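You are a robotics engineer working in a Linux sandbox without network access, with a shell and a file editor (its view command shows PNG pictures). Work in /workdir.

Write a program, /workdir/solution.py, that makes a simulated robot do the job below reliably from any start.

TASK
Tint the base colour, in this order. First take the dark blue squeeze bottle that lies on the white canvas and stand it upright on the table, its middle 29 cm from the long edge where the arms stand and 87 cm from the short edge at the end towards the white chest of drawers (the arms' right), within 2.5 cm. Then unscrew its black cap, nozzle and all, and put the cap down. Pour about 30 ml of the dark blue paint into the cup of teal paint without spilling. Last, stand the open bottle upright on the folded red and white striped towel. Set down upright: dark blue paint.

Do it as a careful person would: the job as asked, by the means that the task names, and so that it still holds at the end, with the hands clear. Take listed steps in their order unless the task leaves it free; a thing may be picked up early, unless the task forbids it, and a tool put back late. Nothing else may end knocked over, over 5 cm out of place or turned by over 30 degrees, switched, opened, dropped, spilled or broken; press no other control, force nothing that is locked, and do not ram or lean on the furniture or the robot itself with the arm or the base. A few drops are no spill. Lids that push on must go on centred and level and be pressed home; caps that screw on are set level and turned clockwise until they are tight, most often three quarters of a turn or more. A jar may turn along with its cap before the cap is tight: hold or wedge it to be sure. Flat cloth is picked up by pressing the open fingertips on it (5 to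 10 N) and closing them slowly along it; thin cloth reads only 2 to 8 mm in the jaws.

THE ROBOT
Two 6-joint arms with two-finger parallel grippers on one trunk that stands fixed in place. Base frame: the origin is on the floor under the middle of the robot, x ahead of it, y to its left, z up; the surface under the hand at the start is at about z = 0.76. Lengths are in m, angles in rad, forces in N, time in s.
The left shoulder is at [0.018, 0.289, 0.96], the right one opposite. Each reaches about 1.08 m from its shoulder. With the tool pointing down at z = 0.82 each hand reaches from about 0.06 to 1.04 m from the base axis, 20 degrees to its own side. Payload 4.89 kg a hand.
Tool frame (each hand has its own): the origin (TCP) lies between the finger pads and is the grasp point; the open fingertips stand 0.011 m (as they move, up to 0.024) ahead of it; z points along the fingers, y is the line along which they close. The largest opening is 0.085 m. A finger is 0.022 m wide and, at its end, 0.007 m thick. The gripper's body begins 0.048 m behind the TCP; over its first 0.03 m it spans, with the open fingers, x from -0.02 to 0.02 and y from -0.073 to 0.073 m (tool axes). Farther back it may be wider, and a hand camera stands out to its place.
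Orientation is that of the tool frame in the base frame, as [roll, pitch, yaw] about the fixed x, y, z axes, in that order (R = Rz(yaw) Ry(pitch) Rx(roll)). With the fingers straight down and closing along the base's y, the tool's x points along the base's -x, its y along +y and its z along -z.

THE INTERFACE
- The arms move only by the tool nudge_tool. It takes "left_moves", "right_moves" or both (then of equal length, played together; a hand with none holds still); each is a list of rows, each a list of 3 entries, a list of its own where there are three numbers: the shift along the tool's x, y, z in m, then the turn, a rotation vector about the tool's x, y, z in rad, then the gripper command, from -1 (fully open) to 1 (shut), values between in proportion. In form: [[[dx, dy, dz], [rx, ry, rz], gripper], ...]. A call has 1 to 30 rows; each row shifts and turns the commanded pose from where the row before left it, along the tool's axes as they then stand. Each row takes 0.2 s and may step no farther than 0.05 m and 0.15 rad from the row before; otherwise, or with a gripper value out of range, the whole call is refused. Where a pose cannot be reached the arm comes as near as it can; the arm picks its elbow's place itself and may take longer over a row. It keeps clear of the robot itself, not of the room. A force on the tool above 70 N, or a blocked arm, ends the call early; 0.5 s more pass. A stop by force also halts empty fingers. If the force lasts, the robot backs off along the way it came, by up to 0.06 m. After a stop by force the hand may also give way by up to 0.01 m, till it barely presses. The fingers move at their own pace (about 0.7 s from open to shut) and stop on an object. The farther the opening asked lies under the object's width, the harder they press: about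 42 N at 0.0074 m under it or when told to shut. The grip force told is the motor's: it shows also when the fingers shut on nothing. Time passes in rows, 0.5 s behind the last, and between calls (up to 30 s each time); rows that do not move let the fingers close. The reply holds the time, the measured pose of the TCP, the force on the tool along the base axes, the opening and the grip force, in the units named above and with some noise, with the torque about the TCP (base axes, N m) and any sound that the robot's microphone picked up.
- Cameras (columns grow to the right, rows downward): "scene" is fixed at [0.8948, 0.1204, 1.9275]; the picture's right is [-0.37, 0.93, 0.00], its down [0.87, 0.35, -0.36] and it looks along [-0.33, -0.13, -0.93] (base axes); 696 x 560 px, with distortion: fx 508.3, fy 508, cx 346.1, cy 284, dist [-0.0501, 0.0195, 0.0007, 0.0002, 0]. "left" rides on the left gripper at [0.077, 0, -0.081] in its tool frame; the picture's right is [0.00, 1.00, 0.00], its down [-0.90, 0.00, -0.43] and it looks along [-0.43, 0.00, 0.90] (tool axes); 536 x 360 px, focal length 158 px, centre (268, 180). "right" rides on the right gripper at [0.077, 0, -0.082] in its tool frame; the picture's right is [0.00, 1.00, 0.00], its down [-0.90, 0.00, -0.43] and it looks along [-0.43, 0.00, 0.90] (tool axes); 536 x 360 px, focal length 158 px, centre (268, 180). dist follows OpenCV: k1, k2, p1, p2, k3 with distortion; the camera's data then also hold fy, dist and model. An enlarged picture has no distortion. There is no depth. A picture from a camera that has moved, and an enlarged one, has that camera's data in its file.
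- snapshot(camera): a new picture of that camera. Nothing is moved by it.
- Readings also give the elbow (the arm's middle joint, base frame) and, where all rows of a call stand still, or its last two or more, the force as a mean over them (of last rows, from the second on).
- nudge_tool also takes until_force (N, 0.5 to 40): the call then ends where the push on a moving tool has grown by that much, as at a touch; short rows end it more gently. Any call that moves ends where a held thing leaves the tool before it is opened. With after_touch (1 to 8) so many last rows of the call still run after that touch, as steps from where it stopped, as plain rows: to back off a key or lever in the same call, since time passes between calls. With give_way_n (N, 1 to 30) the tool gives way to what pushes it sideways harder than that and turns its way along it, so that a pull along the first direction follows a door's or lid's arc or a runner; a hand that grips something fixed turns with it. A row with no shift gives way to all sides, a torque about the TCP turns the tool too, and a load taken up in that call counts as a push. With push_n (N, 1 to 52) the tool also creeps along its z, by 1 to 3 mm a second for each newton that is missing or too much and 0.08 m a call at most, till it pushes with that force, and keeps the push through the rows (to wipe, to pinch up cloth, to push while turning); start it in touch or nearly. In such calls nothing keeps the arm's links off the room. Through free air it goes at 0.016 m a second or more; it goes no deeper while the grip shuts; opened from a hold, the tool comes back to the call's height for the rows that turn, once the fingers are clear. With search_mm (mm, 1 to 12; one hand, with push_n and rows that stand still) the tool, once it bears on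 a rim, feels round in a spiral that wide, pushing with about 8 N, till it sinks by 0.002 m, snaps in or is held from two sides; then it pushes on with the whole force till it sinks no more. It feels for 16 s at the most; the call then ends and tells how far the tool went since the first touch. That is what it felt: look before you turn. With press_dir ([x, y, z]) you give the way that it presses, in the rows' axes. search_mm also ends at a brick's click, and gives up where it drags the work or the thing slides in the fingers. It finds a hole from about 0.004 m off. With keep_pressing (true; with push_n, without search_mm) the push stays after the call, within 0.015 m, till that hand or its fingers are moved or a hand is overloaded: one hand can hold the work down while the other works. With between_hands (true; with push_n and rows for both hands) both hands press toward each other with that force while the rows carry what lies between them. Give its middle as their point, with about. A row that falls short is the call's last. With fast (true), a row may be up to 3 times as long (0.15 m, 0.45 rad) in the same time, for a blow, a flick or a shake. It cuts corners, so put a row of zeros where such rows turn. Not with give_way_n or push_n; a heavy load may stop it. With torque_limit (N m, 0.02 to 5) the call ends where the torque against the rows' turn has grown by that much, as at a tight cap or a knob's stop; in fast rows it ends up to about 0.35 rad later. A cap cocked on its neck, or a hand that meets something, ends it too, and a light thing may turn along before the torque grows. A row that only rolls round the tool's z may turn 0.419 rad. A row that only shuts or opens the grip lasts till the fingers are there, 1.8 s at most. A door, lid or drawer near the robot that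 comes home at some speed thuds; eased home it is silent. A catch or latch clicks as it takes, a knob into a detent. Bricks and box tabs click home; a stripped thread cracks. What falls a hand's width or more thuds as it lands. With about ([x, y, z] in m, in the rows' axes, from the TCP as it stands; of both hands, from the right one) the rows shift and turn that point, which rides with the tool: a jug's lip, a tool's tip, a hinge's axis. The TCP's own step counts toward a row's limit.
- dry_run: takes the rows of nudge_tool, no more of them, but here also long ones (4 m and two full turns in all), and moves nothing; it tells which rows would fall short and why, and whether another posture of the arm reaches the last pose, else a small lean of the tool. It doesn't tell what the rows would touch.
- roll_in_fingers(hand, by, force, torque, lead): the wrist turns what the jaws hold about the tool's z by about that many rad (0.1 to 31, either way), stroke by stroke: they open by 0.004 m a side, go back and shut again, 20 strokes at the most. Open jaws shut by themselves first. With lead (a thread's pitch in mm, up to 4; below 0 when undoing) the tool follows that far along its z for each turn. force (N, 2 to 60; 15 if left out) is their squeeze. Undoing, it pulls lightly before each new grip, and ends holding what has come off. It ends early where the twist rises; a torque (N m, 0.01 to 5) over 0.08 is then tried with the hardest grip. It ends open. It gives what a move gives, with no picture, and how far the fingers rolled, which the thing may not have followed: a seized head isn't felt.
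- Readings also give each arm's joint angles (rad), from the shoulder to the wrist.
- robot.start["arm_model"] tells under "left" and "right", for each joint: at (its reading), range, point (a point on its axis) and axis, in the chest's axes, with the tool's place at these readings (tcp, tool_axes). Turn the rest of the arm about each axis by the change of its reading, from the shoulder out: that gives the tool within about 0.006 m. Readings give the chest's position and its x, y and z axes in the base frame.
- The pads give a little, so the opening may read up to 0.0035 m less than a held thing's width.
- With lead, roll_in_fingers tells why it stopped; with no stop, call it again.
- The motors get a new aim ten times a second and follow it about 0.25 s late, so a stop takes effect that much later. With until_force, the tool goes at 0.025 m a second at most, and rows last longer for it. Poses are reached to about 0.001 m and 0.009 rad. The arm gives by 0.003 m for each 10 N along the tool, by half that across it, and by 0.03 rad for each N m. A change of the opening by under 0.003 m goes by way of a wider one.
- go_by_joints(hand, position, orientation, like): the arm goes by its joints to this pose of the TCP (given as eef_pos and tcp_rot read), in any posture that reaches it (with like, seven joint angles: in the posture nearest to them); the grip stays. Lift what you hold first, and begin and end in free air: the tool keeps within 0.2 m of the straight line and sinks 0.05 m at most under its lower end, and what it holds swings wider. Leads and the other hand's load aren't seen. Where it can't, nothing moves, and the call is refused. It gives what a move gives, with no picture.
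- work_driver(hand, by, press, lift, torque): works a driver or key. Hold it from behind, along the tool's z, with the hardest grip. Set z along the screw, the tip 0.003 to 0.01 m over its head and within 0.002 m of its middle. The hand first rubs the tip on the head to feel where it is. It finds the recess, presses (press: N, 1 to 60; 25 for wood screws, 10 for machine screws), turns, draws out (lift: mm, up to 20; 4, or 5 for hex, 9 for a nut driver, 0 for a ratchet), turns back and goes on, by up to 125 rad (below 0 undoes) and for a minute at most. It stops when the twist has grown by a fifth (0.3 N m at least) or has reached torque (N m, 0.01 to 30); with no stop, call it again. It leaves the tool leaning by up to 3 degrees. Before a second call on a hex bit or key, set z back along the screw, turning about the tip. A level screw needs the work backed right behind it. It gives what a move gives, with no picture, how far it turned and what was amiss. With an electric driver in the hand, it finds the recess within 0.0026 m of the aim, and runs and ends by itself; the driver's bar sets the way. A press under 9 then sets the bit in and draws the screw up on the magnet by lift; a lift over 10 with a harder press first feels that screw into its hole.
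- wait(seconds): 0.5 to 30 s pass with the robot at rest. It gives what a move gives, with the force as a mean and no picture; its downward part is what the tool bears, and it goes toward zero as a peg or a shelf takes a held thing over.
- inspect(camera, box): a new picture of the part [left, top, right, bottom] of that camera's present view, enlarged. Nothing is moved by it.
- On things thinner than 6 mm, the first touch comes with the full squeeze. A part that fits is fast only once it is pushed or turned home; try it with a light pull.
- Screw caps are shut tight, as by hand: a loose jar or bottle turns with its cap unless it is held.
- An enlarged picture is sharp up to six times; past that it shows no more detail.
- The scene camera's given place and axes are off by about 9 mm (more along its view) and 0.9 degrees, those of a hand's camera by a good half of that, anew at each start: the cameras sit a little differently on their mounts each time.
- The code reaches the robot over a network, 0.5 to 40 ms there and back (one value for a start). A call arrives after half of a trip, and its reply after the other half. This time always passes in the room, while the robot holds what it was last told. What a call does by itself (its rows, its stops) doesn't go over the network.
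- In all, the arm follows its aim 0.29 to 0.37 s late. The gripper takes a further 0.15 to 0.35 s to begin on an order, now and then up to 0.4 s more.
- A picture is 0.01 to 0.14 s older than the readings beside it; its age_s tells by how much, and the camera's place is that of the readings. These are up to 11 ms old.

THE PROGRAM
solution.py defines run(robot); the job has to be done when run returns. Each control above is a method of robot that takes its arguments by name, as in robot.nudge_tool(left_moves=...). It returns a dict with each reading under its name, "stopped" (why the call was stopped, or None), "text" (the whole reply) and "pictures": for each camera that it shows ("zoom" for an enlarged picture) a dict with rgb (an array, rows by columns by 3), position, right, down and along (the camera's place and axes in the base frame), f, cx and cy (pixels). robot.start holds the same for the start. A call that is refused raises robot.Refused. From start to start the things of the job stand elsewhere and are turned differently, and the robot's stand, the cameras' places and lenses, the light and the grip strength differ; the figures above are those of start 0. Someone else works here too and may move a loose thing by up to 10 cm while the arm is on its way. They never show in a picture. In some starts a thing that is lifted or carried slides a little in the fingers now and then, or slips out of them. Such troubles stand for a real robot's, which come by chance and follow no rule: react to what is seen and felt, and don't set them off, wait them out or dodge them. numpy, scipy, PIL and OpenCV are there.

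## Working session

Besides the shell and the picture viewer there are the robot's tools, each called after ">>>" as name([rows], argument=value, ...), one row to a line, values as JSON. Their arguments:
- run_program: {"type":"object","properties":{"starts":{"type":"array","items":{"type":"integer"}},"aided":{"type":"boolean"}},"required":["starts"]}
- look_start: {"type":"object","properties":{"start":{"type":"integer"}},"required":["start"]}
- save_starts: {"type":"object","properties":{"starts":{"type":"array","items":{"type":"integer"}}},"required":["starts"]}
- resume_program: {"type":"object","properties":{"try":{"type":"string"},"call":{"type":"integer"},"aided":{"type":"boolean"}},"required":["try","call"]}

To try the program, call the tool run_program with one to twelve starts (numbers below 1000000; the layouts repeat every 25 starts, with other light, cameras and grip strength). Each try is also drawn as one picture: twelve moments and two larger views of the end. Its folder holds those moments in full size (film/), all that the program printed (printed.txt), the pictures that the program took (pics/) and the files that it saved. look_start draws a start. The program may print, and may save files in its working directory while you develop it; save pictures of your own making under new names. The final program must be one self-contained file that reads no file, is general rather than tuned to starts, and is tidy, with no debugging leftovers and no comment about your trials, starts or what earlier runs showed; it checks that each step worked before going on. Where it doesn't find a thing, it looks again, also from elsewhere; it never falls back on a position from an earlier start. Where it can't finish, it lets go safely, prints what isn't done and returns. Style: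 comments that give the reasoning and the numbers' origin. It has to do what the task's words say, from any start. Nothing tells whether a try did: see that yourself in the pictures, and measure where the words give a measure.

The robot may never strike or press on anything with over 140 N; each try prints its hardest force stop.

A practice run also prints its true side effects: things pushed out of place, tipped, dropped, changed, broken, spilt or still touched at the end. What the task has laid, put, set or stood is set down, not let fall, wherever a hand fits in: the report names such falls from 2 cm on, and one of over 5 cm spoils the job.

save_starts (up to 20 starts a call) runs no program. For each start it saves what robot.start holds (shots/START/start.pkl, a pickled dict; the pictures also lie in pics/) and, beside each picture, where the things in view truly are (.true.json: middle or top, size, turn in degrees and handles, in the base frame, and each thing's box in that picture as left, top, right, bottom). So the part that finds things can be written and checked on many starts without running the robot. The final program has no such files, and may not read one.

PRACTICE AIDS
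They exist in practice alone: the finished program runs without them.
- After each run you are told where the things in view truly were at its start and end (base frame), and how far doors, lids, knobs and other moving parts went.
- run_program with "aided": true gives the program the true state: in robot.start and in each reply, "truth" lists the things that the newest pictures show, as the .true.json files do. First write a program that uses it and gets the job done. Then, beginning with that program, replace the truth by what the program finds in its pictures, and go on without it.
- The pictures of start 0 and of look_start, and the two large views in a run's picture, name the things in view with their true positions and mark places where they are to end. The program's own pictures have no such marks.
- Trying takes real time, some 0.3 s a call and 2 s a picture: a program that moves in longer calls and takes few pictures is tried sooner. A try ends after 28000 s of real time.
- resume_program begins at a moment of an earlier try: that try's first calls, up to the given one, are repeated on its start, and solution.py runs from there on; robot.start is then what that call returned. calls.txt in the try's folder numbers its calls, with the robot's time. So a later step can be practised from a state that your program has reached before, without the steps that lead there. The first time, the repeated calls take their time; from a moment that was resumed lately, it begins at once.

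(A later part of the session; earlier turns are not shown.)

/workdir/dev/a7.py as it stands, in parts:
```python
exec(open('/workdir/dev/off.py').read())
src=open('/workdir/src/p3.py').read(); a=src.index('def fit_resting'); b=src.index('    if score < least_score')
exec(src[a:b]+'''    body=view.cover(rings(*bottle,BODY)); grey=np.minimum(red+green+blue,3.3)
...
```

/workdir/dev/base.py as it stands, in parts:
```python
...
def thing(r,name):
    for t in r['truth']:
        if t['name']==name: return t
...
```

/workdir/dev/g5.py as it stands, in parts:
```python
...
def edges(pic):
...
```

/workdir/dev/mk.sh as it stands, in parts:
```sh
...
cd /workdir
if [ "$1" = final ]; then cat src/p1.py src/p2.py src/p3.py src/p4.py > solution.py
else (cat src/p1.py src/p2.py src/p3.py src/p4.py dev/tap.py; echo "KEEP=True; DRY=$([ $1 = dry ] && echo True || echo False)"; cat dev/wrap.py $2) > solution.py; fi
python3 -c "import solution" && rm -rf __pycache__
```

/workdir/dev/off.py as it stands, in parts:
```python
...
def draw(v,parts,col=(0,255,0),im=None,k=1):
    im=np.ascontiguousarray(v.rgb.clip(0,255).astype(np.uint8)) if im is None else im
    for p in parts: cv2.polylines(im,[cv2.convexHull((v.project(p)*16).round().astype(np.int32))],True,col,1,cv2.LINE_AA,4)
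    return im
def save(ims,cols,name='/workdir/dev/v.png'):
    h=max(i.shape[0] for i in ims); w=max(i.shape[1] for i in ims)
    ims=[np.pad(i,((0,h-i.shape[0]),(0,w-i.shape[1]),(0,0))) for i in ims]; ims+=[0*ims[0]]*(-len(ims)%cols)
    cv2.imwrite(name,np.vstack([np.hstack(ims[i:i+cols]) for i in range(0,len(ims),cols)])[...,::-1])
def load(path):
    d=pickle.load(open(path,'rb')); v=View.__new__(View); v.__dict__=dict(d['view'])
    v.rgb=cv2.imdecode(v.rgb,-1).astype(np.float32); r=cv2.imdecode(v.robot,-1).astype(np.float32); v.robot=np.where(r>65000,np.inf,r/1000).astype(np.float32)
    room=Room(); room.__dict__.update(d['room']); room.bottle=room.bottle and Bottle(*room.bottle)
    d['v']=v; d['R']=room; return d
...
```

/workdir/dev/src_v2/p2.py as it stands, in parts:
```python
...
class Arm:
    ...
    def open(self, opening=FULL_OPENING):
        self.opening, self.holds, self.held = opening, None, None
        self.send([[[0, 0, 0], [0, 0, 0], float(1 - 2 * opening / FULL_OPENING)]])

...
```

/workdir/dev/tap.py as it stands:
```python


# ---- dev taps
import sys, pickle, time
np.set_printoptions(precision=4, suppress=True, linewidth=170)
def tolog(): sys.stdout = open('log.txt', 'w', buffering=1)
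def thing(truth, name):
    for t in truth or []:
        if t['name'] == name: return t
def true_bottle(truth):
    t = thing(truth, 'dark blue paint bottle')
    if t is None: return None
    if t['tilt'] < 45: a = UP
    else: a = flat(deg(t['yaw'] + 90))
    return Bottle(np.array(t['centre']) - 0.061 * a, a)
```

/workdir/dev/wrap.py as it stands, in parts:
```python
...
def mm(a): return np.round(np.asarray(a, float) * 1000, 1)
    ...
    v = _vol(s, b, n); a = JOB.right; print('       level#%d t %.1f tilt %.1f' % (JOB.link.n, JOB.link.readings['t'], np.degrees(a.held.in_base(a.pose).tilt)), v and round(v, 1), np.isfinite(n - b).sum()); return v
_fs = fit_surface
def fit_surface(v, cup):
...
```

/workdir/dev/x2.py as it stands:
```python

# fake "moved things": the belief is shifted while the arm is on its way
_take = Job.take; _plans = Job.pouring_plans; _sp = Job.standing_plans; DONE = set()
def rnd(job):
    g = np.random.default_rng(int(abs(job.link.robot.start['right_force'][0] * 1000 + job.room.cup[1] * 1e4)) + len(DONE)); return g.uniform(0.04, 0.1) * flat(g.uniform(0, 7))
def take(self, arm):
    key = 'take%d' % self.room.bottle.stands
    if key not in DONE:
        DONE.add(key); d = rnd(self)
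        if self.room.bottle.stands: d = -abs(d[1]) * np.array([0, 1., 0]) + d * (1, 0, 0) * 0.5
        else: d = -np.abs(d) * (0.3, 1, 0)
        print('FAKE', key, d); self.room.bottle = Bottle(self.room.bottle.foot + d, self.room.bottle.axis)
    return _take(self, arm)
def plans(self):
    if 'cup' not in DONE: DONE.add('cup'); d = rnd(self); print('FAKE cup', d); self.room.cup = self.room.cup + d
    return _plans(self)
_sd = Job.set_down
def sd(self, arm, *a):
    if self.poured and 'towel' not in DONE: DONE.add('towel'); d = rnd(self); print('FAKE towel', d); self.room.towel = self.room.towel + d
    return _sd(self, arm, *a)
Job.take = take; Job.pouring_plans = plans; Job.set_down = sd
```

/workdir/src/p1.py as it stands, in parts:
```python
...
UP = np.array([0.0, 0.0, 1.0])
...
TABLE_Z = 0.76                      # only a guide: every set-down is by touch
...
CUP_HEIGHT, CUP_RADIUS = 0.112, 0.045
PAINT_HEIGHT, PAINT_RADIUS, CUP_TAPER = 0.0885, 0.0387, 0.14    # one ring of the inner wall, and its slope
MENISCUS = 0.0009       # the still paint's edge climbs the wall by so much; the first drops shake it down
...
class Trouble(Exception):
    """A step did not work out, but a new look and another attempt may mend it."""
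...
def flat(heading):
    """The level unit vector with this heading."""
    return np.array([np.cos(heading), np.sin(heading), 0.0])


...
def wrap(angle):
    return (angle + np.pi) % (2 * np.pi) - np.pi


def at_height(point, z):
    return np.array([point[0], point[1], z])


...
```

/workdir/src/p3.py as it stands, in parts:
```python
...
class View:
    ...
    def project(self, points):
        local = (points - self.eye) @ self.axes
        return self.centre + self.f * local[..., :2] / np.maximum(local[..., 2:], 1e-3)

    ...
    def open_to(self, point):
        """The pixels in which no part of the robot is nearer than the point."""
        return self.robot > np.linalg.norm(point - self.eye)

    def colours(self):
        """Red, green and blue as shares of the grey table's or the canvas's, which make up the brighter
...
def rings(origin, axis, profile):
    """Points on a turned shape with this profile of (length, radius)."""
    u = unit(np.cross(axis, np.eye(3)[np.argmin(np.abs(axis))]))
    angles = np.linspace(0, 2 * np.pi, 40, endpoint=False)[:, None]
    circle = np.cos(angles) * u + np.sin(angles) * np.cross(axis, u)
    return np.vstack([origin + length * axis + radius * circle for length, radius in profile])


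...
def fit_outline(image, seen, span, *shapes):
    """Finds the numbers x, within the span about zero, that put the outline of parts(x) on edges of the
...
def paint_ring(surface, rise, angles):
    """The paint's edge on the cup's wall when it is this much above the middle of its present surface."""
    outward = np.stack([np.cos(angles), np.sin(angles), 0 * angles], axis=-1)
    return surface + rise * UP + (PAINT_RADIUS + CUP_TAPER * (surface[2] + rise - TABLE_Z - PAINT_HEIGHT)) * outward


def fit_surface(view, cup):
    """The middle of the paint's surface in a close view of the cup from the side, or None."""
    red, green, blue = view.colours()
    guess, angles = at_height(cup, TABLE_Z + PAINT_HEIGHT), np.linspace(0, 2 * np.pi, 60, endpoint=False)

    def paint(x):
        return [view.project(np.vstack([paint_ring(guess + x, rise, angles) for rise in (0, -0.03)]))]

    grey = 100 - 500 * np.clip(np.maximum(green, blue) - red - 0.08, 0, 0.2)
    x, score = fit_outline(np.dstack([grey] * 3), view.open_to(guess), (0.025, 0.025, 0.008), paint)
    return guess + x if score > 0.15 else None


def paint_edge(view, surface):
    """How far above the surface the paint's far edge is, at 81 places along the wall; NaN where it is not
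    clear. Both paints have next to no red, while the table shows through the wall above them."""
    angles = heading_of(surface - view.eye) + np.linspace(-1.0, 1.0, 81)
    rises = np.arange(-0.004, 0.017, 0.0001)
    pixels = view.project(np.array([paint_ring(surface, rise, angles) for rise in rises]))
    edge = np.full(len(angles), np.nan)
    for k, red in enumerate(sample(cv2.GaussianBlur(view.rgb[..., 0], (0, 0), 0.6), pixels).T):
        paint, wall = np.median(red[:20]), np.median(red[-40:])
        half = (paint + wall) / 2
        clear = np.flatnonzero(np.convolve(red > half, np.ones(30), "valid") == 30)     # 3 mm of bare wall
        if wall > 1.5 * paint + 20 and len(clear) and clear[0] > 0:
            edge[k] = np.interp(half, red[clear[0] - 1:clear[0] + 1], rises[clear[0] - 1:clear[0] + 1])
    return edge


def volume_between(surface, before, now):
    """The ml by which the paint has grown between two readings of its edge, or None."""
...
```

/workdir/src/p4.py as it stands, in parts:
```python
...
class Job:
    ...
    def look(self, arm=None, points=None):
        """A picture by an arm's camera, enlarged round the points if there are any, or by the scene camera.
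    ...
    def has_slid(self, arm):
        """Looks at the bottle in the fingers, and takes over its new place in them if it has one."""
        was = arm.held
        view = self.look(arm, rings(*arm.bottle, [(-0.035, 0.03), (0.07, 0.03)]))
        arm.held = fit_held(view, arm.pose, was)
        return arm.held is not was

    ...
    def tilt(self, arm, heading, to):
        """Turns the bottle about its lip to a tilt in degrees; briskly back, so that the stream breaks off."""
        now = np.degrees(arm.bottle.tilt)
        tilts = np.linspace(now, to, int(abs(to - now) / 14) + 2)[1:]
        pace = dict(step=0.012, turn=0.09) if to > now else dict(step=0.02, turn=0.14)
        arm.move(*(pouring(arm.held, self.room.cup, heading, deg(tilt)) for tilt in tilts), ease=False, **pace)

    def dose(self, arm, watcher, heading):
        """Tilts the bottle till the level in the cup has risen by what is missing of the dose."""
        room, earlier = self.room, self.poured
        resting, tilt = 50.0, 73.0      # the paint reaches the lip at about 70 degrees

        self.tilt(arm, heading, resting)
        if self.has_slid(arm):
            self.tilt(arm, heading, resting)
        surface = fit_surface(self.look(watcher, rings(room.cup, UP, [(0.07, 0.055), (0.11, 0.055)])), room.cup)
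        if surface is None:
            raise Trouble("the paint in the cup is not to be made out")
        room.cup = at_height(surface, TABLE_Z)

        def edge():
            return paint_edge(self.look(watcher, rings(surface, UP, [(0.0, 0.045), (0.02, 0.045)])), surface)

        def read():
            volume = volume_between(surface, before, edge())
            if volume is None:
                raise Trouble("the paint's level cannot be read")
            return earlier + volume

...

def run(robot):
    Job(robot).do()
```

View /workdir/dev/v.png

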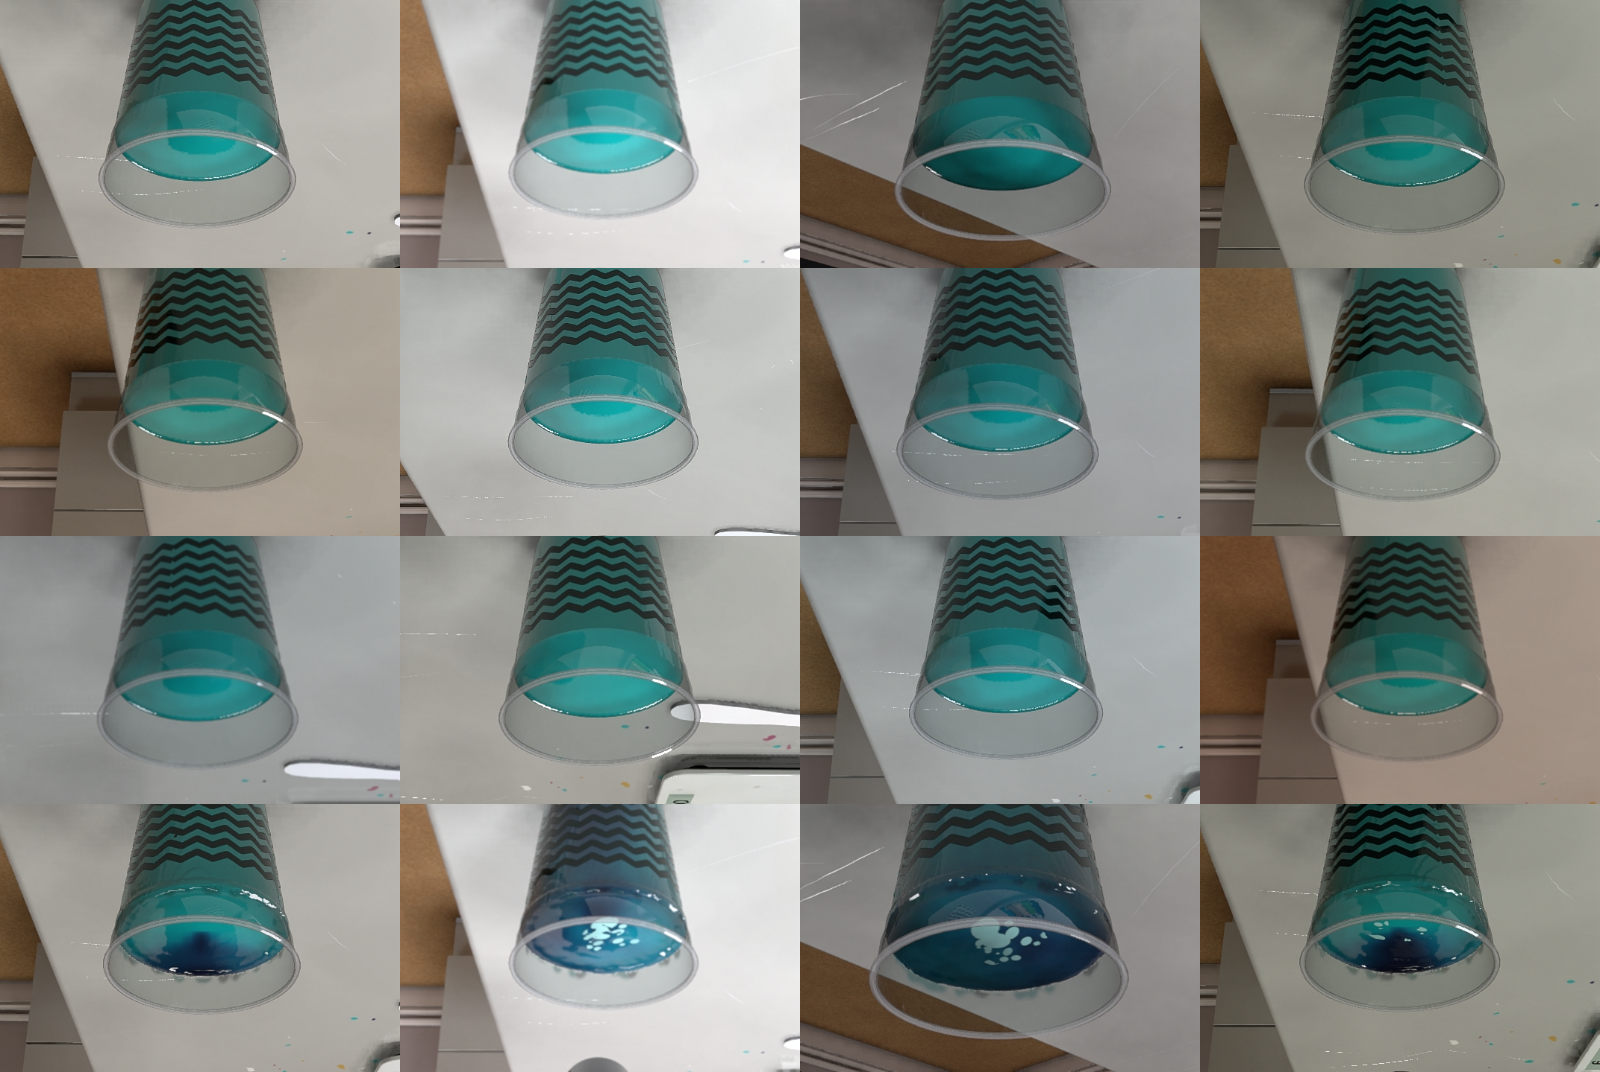

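```bash
cd /workdir; cat > dev/a9.py <<'EOF'
exec(open('/workdir/dev/off.py').read())
idx=pickle.load(open('/workdir/dev/idx.pkl','rb'))
def fs(view, cup, mode, depth=-0.085, zs=0.008):
    red, green, blue = view.colours()
    guess, angles = at_height(cup, TABLE_Z + PAINT_HEIGHT), np.linspace(0, 2 * np.pi, 60, endpoint=False)
    def paint(x):
        return [view.project(np.vstack([paint_ring(guess + x, rise, angles) for rise in (0, depth)]))]
    m = green if mode==0 else np.maximum(green, blue)
    grey = 100 - 500 * np.clip(m - red - 0.08, 0, 0.2)
    x, score = fit_outline(np.dstack([grey] * 3), view.open_to(guess), (0.025, 0.025, zs), paint)
    return guess + x, score
last={}; first={}
rng=np.random.default_rng(0)
for p,who,*_ in idx:
    if ('022_' in p or '019_' in p or '018_' in p) and who[-1]=='dose':
        d=load(p); out=[]; c=np.array(thing(d['truth'],'paint cup')['centre']); first[p[:-9]]=c
        for k in range(3):
            s,sc=fs(d['v'],d['R'].cup+(k>0)*np.r_[rng.uniform(-.012,.012,2),0],1); out.append((np.r_[(s-c)[:2],s[2]-.76]*1000).round(1)); out.append(round(sc,2))
        print(p[-22:],(1000*(d['R'].cup-c))[:2].round(1),'|',*out)
    if '022_' in p and who[-1]=='edge': last[p[:-9]]=p
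for k,p in last.items():
    d=load(p); s,sc=fs(d['v'],d['R'].cup,1); print(p[-22:],(np.r_[(s-first[k])[:2],s[2]-.76]*1000).round(1),round(sc,2))
EOF
python3 dev/a9.py
```

```text
ns/018_start0/v090.pkl [1.  3.7] | [ 1.8  5.8 89.8] 0.36 [ 1.8  5.8 89.8] 0.36 [ -8.6 -22.9  74.1] 0.24
ns/018_start1/v086.pkl [ 0.6 -1.2] | [-1.9 -9.9 84. ] 0.31 [-1.9 -9.9 84. ] 0.31 [ -2.1 -10.3  83.8] 0.31
s/018_start10/v087.pkl [1.5 2. ] | [ 0.9  5.2 90.1] 0.4 [ 0.9  5.2 90.1] 0.4 [ 0.9  5.2 90.1] 0.4
s/018_start11/v088.pkl [2.5 0.4] | [ 2.8  1.2 88.5] 0.32 [ 2.9  2.1 89. ] 0.32 [ 3.2  3.5 89.6] 0.34
s/018_start12/v087.pkl [ -2.7 -13.9] | [ 1.8 -0.3 91. ] 0.39 [-2.2 -8.2 86.7] 0.3 [ 1.8 -0.3 91. ] 0.39
s/018_start13/v087.pkl [0.5 1.6] | [ 0.6  3.6 90.3] 0.4 [ 0.6  3.6 90.3] 0.4 [ 0.6  3.6 90.3] 0.4
ns/018_start4/v087.pkl [-0.3 -0.3] | [ 0.5  4.3 90.1] 0.38 [ 0.5  4.3 90.1] 0.38 [ 0.5  4.3 90.1] 0.38
ns/018_start5/v085.pkl [2.9 2.2] | [ 4.6  4.1 89.3] 0.37 [ 3.7  2.7 88.5] 0.38 [ 4.6  4.1 89.3] 0.37
ns/018_start7/v085.pkl [0.4 3.3] | [ 1.1  5.7 89.3] 0.37 [ 1.1  5.7 89.3] 0.37 [ 1.1  5.7 89.3] 0.37
ns/018_start8/v085.pkl [ 1.9 -3.3] | [ 3.3  4.1 88.8] 0.35 [ 3.3  4.1 88.8] 0.35 [-2.9 -8.4 82.3] 0.25
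ns/018_start9/v085.pkl [0.7 1.3] | [ 0.7  3.6 90.6] 0.41 [ 0.7  3.6 90.6] 0.41 [ -0.2 -11.1  83.4] 0.25
ns/019_start6/v084.pkl [-1.7 -0.7] | [-2.  -8.7 85.4] 0.24 [ -0.9 -19.4  80.1] 0.22 [-1.9 -8.5 85.5] 0.24
ns/022_start0/v087.pkl [ 1.2 -1.2] | [ -1.1 -12.5  80.2] 0.25 [ -1.1 -12.7  80.1] 0.25 [ -1.1 -12.8  80.1] 0.25
s/022_start14/v090.pkl [-1.  1.] | [-2.1  6.5 88.7] 0.32 [-2.1  6.4 88.6] 0.32 [-2.1  6.5 88.7] 0.32
s/022_start15/v103.pkl [0.8 0.2] | [ 2.1 -0.5 87.6] 0.34 [ 1.9 -0.8 87.4] 0.34 [ 2.  -0.7 87.5] 0.34
s/022_start16/v124.pkl [-1.6 -0. ] | [ -0.4 -18.   80.3] 0.26 [ -0.3 -17.8  80.4] 0.26 [ -0.4 -18.   80.3] 0.26
s/022_start17/v090.pkl [-0.7  0.4] | [-0.3  1.8 86.9] 0.31 [ -2.  -13.3  79.3] 0.3 [ -2.  -13.3  79.3] 0.29
s/022_start18/v098.pkl [-1.7  1.2] | [-1.1  2.1 86.7] 0.3 [-1.1  2.1 86.8] 0.3 [-1.1  2.1 86.7] 0.3
s/022_start19/v087.pkl [1.6 0.5] | [ 0.8 -6.8 85.6] 0.26 [ 0.8 -6.8 85.6] 0.26 [ 0.8 -6.5 85.8] 0.26
s/022_start20/v086.pkl [-2.   0.8] | [ -2.2 -16.3  81.8] 0.26 [ -2.3 -17.3  81.4] 0.26 [ -2.2 -17.   81.5] 0.26
s/022_start21/v103.pkl [ 1.3 -1.1] | [ 0.7  1.3 90.2] 0.3 [  1.5 -12.4  83.2] 0.25 [  1.5 -30.2  74.1] 0.24
s/022_start22/v089.pkl [0.8 0.6] | [ 1.7 -6.2 83.9] 0.28 [ 1.7 -6.1 83.9] 0.28 [ 1.7 -6.2 83.9] 0.28
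s/022_start23/v101.pkl [-1.6  0.5] | [ -0.8 -12.8  80.9] 0.28 [ -0.8 -12.9  80.8] 0.29 [ -0.7 -13.4  80.6] 0.28
s/022_start24/v085.pkl [-0.1  1.1] | [  5.  -16.   79.2] 0.23 [  4.9 -16.5  79.1] 0.23 [  4.9 -16.4  79.1] 0.23
ns/022_start0/v126.pkl [  4.3 -17.3  81.4] 0.26
s/022_start14/v123.pkl [-0.6  1.7 91.2] 0.32
s/022_start15/v142.pkl [-18.3 -21.2  78.9] 0.2
s/022_start16/v160.pkl [ 1.  -1.5 93.1] 0.21
s/022_start17/v129.pkl [-0.9  9.4 95.7] 0.29
s/022_start18/v131.pkl [ -3.7 -14.6  83.3] 0.2
s/022_start19/v120.pkl [ 1.6 -0.5 93.1] 0.23
s/022_start20/v119.pkl [ -1.7 -14.4  87.6] 0.23
s/022_start21/v136.pkl [ -1.3 -20.8  82.8] 0.23
s/022_start22/v136.pkl [  2.  -14.8  85.3] 0.25
s/022_start23/v137.pkl [ -2.  -11.8  86.3] 0.23
s/022_start24/v130.pkl [ 2.1  4.1 94.9] 0.32
```

```bash
cd /workdir; cat > dev/a9.py <<'EOF'
exec(open('/workdir/dev/off.py').read())
idx=pickle.load(open('/workdir/dev/idx.pkl','rb'))
RIM=float(sys.argv[1]); H=float(sys.argv[2]); dof=int(sys.argv[3])
def fs(view, cup):
    rim = rings(cup, UP, [(H, RIM)])
    x, score = fit_outline(view.rgb, view.open_to(rim[0]), (0.025, 0.025, 0.004)[:dof], lambda x: [view.project(rim + np.r_[x,0][:3])])
    return cup + np.r_[x,0][:3], score
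last={}; first={}; ims=[]
rng=np.random.default_rng(0)
for p,who,*_ in idx:
    if ('022_' in p or '019_' in p or '018_' in p) and who[-1]=='dose':
        d=load(p); out=[]; c=np.array(thing(d['truth'],'paint cup')['centre']); first[p[:-9]]=c
        for k in range(3):
            s,sc=fs(d['v'],d['R'].cup+(k>0)*np.r_[rng.uniform(-.018,.018,2),0]); out.append((np.r_[(s-c)[:2],s[2]-.76]*1000).round(1)); out.append(round(sc,2))
        print(p[-22:],(1000*(d['R'].cup-c))[:2].round(1),'|',*out)
        ims.append(draw(d['v'],[rings(s,UP,[(H,RIM)])],(255,0,0)))
    if '022_' in p and who[-1]=='edge': last[p[:-9]]=p
for k,p in last.items():
    d=load(p); s,sc=fs(d['v'],d['R'].cup); print(p[-22:],(np.r_[(s-first[k])[:2],s[2]-.76]*1000).round(1),round(sc,2))
save(ims[:9],3)
EOF
python3 dev/a9.py 0.045 0.112 2
```

```text
ns/018_start0/v090.pkl [1.  3.7] | [-0.4  0.4  0. ] 0.36 [-0.4  0.4  0. ] 0.36 [-0.4  0.4  0. ] 0.36
ns/018_start1/v086.pkl [ 0.6 -1.2] | [-1.2 -3.7  0. ] 0.3 [-1.2 -3.7  0. ] 0.3 [-1.2 -3.7  0. ] 0.3
s/018_start10/v087.pkl [1.5 2. ] | [ 0.7 -2.2  0. ] 0.27 [ 0.7 -2.2  0. ] 0.27 [ 0.7 -2.2  0. ] 0.27
s/018_start11/v088.pkl [2.5 0.4] | [ 1.6 -1.2  0. ] 0.28 [ 1.6 -1.2  0. ] 0.28 [ 1.6 -1.3  0. ] 0.28
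s/018_start12/v087.pkl [ -2.7 -13.9] | [-1.  -5.9  0. ] 0.36 [-1.  -5.9  0. ] 0.36 [-1.  -5.9  0. ] 0.36
s/018_start13/v087.pkl [0.5 1.6] | [ 0.8 -2.6  0. ] 0.29 [ 0.8 -2.6  0. ] 0.29 [ 0.8 -2.6  0. ] 0.29
ns/018_start4/v087.pkl [-0.3 -0.3] | [ 1.2 -0.7  0. ] 0.25 [ 0.  -0.7  0. ] 0.26 [-0.6 -0.5  0. ] 0.26
ns/018_start5/v085.pkl [2.9 2.2] | [ 0.7 -0.   0. ] 0.36 [ 0.7 -0.   0. ] 0.36 [ 0.7 -0.   0. ] 0.36
ns/018_start7/v085.pkl [0.4 3.3] | [-0.9  0.6  0. ] 0.32 [-0.9  0.6  0. ] 0.32 [-0.9  0.6  0. ] 0.32
ns/018_start8/v085.pkl [ 1.9 -3.3] | [ 1.  -0.6  0. ] 0.3 [ 1.  -0.6  0. ] 0.3 [ 1.  -0.6  0. ] 0.3
ns/018_start9/v085.pkl [0.7 1.3] | [ 0.1 -2.4  0. ] 0.29 [ 0.1 -2.4  0. ] 0.29 [ 0.1 -2.4  0. ] 0.29
ns/019_start6/v084.pkl [-1.7 -0.7] | [-2.  -3.7  0. ] 0.35 [-2.  -3.7  0. ] 0.35 [-2.  -3.7  0. ] 0.35
ns/022_start0/v087.pkl [ 1.2 -1.2] | [-0.6  0.4  0. ] 0.32 [-0.6  0.4  0. ] 0.32 [-0.6  0.4  0. ] 0.32
s/022_start14/v090.pkl [-1.  1.] | [-2.1  0.9  0. ] 0.27 [-2.1  0.9  0. ] 0.27 [-2.1  0.9  0. ] 0.27
s/022_start15/v103.pkl [0.8 0.2] | [ 0.5 -1.3  0. ] 0.34 [ 0.5 -1.3  0. ] 0.34 [ 0.5 -1.3  0. ] 0.34
s/022_start16/v124.pkl [-1.6 -0. ] | [-1.  -3.4  0. ] 0.31 [-1.  -3.4  0. ] 0.32 [-1.  -3.4  0. ] 0.32
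s/022_start17/v090.pkl [-0.7  0.4] | [-0.7  0.9  0. ] 0.32 [-0.7  0.9  0. ] 0.32 [-0.7  0.9  0. ] 0.32
s/022_start18/v098.pkl [-1.7  1.2] | [-1.5  1.8  0. ] 0.33 [-1.5  1.8  0. ] 0.33 [-1.5  1.8  0. ] 0.33
s/022_start19/v087.pkl [1.6 0.5] | [ 0.4 -3.1  0. ] 0.3 [ 0.4 -3.1  0. ] 0.3 [ 0.4 -3.1  0. ] 0.3
s/022_start20/v086.pkl [-2.   0.8] | [-1.7 -3.7  0. ] 0.3 [-1.7 -3.7  0. ] 0.3 [-1.7 -3.7  0. ] 0.3
s/022_start21/v103.pkl [ 1.3 -1.1] | [ 0.8 -4.1  0. ] 0.27 [ 0.7 -4.1  0. ] 0.27 [ 0.8 -4.1  0. ] 0.27
s/022_start22/v089.pkl [0.8 0.6] | [ 0.8 -0.2  0. ] 0.27 [ 0.8 -0.2  0. ] 0.27 [ 0.8 -0.2  0. ] 0.27
s/022_start23/v101.pkl [-1.6  0.5] | [-0.5 -0.3  0. ] 0.29 [-0.5 -0.3  0. ] 0.29 [-0.4 -0.3  0. ] 0.29
s/022_start24/v085.pkl [-0.1  1.1] | [ 2.4 -2.1  0. ] 0.29 [ 2.4 -2.1  0. ] 0.29 [ 2.4 -2.1  0. ] 0.29
ns/022_start0/v126.pkl [-0.6  0.5  0. ] 0.33
s/022_start14/v123.pkl [-2.1  1.1  0. ] 0.26
s/022_start15/v142.pkl [ 0.6 -1.4  0. ] 0.31
s/022_start16/v160.pkl [-0.9 -3.4  0. ] 0.33
s/022_start17/v129.pkl [-0.8  0.8  0. ] 0.34
s/022_start18/v131.pkl [-1.4  1.8  0. ] 0.31
s/022_start19/v120.pkl [ 0.3 -3.1  0. ] 0.33
s/022_start20/v119.pkl [-1.8 -3.7  0. ] 0.3
s/022_start21/v136.pkl [ 0.7 -4.   0. ] 0.25
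s/022_start22/v136.pkl [ 0.5 -0.4  0. ] 0.29
s/022_start23/v137.pkl [-0.6 -0.2  0. ] 0.32
s/022_start24/v130.pkl [ 2.2 -2.   0. ] 0.31
```

```bash
cd /workdir; python3 - <<'EOF'
import re
p='src/p3.py'; s=open(p).read()
a=s.index('def fit_surface'); b=s.index('def paint_edge')
s=s[:a]+'''def fit_rim(view, cup):
    """The cup's place from its rim in a close view, good to 4 mm whatever colour the paint has; or None.
    A right fit scores about 0.3."""
    rim = rings(cup, UP, [(CUP_HEIGHT, CUP_RADIUS)])
    x, score = fit_outline(view.rgb, view.open_to(rim[0]), (0.025, 0.025), lambda x: [view.project(rim + (*x, 0))])
    return cup + (*x, 0) if score > 0.18 else None


'''+s[b:]
open(p,'w').write(s)
p='src/p4.py'; s=open(p).read()
old=s[s.index('        surface = fit_surface('):s.index('        def edge():')]
s=s.replace(old,'''        cup = fit_rim(self.look(watcher, rings(room.cup, UP, [(0.07, 0.06), (CUP_HEIGHT, 0.06)])), room.cup)
        if cup is None:
            raise Trouble("the cup is not under the bottle")
        room.cup, surface = cup, cup + PAINT_HEIGHT * UP

''')
open(p,'w').write(s)
p='dev/wrap.py'; s=open(p).read()
a=s.index('_fs = fit_surface'); b=s.index('def run(robot)')
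s=s[:a]+'''_fs = fit_rim
def fit_rim(v, cup):
    s = _fs(v, cup); t = thing(JOB.link.truth, 'paint cup'); print('       rim', s, round(LAST[0], 2), t and s is not None and mm(s - t['centre'])[:2]); return s
if DRY:
    def dose(self, arm, watcher, heading):
        self.tilt(arm, heading, 30); self.has_slid(arm)
        cup = fit_rim(self.look(watcher, rings(self.room.cup, UP, [(0.07, 0.06), (0.112, 0.06)])), self.room.cup)
        if cup is None: raise Trouble('the cup is not under the bottle')
        surface = cup + PAINT_HEIGHT * UP
        e = paint_edge(self.look(watcher, rings(surface, UP, [(0.0, 0.045), (0.02, 0.045)])), surface)
        print('       dry heading', np.degrees(heading), np.isfinite(e).sum(), np.nanmedian(e) * 1000, np.nanstd(e) * 1000); self.poured = 30.0
        self.room.cup = cup
    Job.dose = dose
'''+s[b:]
open(p,'w').write(s)
EOF
cat > dev/a9.py <<'EOF'
exec(open('/workdir/dev/off.py').read())
idx=pickle.load(open('/workdir/dev/idx.pkl','rb'))
_fo=fit_outline; L=[0]
def fit_outline(*a):
    r=_fo(*a); L[0]=r[1]; return r
rng=np.random.default_rng(0); first={}; edges={}
for p,who,*_ in idx:
    if ('022_' in p or '019_start6' in p) and who[-1]=='dose':
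        d=load(p); cup=fit_rim(d['v'],d['R'].cup); first[p[:-9]]=cup; out=[]
        for k in range(8):
            r=fit_rim(d['v'],d['R'].cup+rng.uniform(.04,.08)*flat(rng.uniform(0,7))); out.append(round(L[0],2))
        print(p[-22:],out)
    if ('022_' in p or '019_start6' in p) and who[-1]=='edge': edges.setdefault(p[:-9],[]).append(p)
for k,ps in edges.items():
    s=first[k]+PAINT_HEIGHT*UP; b=paint_edge(load(ps[0])['v'],s); n=paint_edge(load(ps[-1])['v'],s)
    print(k[-12:],'edge0 %.2f +-%.2f'%(np.nanmedian(b)*1000,np.nanstd(b)*1000),np.isfinite(b).sum(),'vol',round(volume_between(s,b-MENISCUS,n),1),np.isfinite(n-b).sum())
EOF
python3 dev/a9.py
```

```text
ns/019_start6/v084.pkl [0.14, 0.19, 0.02, 0.03, 0.02, 0.02, 0.02, 0.13]
ns/022_start0/v087.pkl [0.09, 0.04, 0.12, 0.03, 0.03, 0.05, 0.03, 0.08]
s/022_start14/v090.pkl [0.02, 0.15, 0.02, 0.06, 0.16, 0.09, 0.02, 0.02]
s/022_start15/v103.pkl [0.05, 0.07, 0.13, 0.13, 0.03, 0.13, 0.13, 0.09]
s/022_start16/v124.pkl [0.04, 0.03, 0.08, 0.03, 0.03, 0.04, 0.05, 0.09]
s/022_start17/v090.pkl [0.07, 0.03, 0.03, 0.03, 0.04, 0.03, 0.03, 0.03]
s/022_start18/v098.pkl [0.06, 0.13, 0.15, 0.03, 0.04, 0.03, 0.03, 0.03]
s/022_start19/v087.pkl [0.03, 0.09, 0.03, 0.04, 0.11, 0.03, 0.12, 0.12]
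s/022_start20/v086.pkl [0.13, 0.09, 0.09, 0.1, 0.06, 0.1, 0.08, 0.12]
s/022_start21/v103.pkl [0.1, 0.07, 0.05, 0.11, 0.05, 0.03, 0.06, 0.1]
s/022_start22/v089.pkl [0.02, 0.12, 0.14, 0.1, 0.03, 0.07, 0.13, 0.1]
s/022_start23/v101.pkl [0.05, 0.04, 0.14, 0.04, 0.14, 0.02, 0.03, 0.03]
s/022_start24/v085.pkl [0.08, 0.13, 0.29, 0.04, 0.13, 0.13, 0.04, 0.05]
s/019_start6 edge0 -0.75 +-0.16 68 vol 36.1 68
s/022_start0 edge0 -1.82 +-0.32 81 vol 28.9 81
/022_start14 edge0 -2.60 +-0.20 42 vol 29.2 42
/022_start15 edge0 -1.61 +-0.22 81 vol 29.6 81
/022_start16 edge0 -1.13 +-0.59 81 vol 29.5 81
/022_start17 edge0 -2.14 +-0.25 59 vol 30.3 59
/022_start18 edge0 -1.99 +-0.27 81 vol 29.2 81
/022_start19 edge0 -1.12 +-0.32 78 vol 27.7 78
/022_start20 edge0 -0.77 +-0.34 77 vol 30.0 77
/022_start21 edge0 -1.35 +-0.56 63 vol 28.6 63
/022_start22 edge0 -1.63 +-0.46 58 vol 30.5 58
/022_start23 edge0 -1.58 +-0.30 72 vol 28.0 72
/022_start24 edge0 -1.76 +-0.30 56 vol 30.2 56
```

```bash
cd /workdir; sed -i 's/PAINT_HEIGHT, PAINT_RADIUS, CUP_TAPER = 0.0885, 0.0387, 0.14 /PAINT_HEIGHT, PAINT_RADIUS, CUP_TAPER = 0.087, 0.0386, 0.14  /' src/p1.py; sed -i 's/rises = np.arange(-0.004, 0.017, 0.0001)/rises = np.arange(-0.0045, 0.017, 0.0001)/; s/if score > 0.18 else None/if score > 0.2 else None/; s/A right fit scores about 0.3\./A right fit scores about 0.3, a wrong one under 0.16./' src/p3.py; grep -n "PAINT_HEIGHT, PAINT" src/p1.py; python3 dev/a9.py | tail -13; dev/mk.sh dry dev/x2.py
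```

```text
36:PAINT_HEIGHT, PAINT_RADIUS, CUP_TAPER = 0.087, 0.0386, 0.14     # one ring of the inner wall, and its slope
s/019_start6 edge0 0.71 +-0.14 66 vol 35.4 66
s/022_start0 edge0 -0.34 +-0.32 81 vol 28.6 81
/022_start14 edge0 -1.27 +-0.42 80 vol 30.0 80
/022_start15 edge0 -0.15 +-0.24 81 vol 29.5 81
/022_start16 edge0 0.37 +-0.58 81 vol 29.4 81
/022_start17 edge0 -0.68 +-0.32 81 vol 29.4 81
/022_start18 edge0 -0.50 +-0.25 81 vol 29.4 81
/022_start19 edge0 0.31 +-0.32 81 vol 27.5 81
/022_start20 edge0 0.64 +-0.34 81 vol 29.6 81
/022_start21 edge0 0.19 +-0.52 81 vol 28.0 81
/022_start22 edge0 -0.16 +-0.46 81 vol 29.8 81
/022_start23 edge0 -0.16 +-0.30 81 vol 27.7 81
/022_start24 edge0 -0.35 +-0.29 81 vol 29.9 81
```

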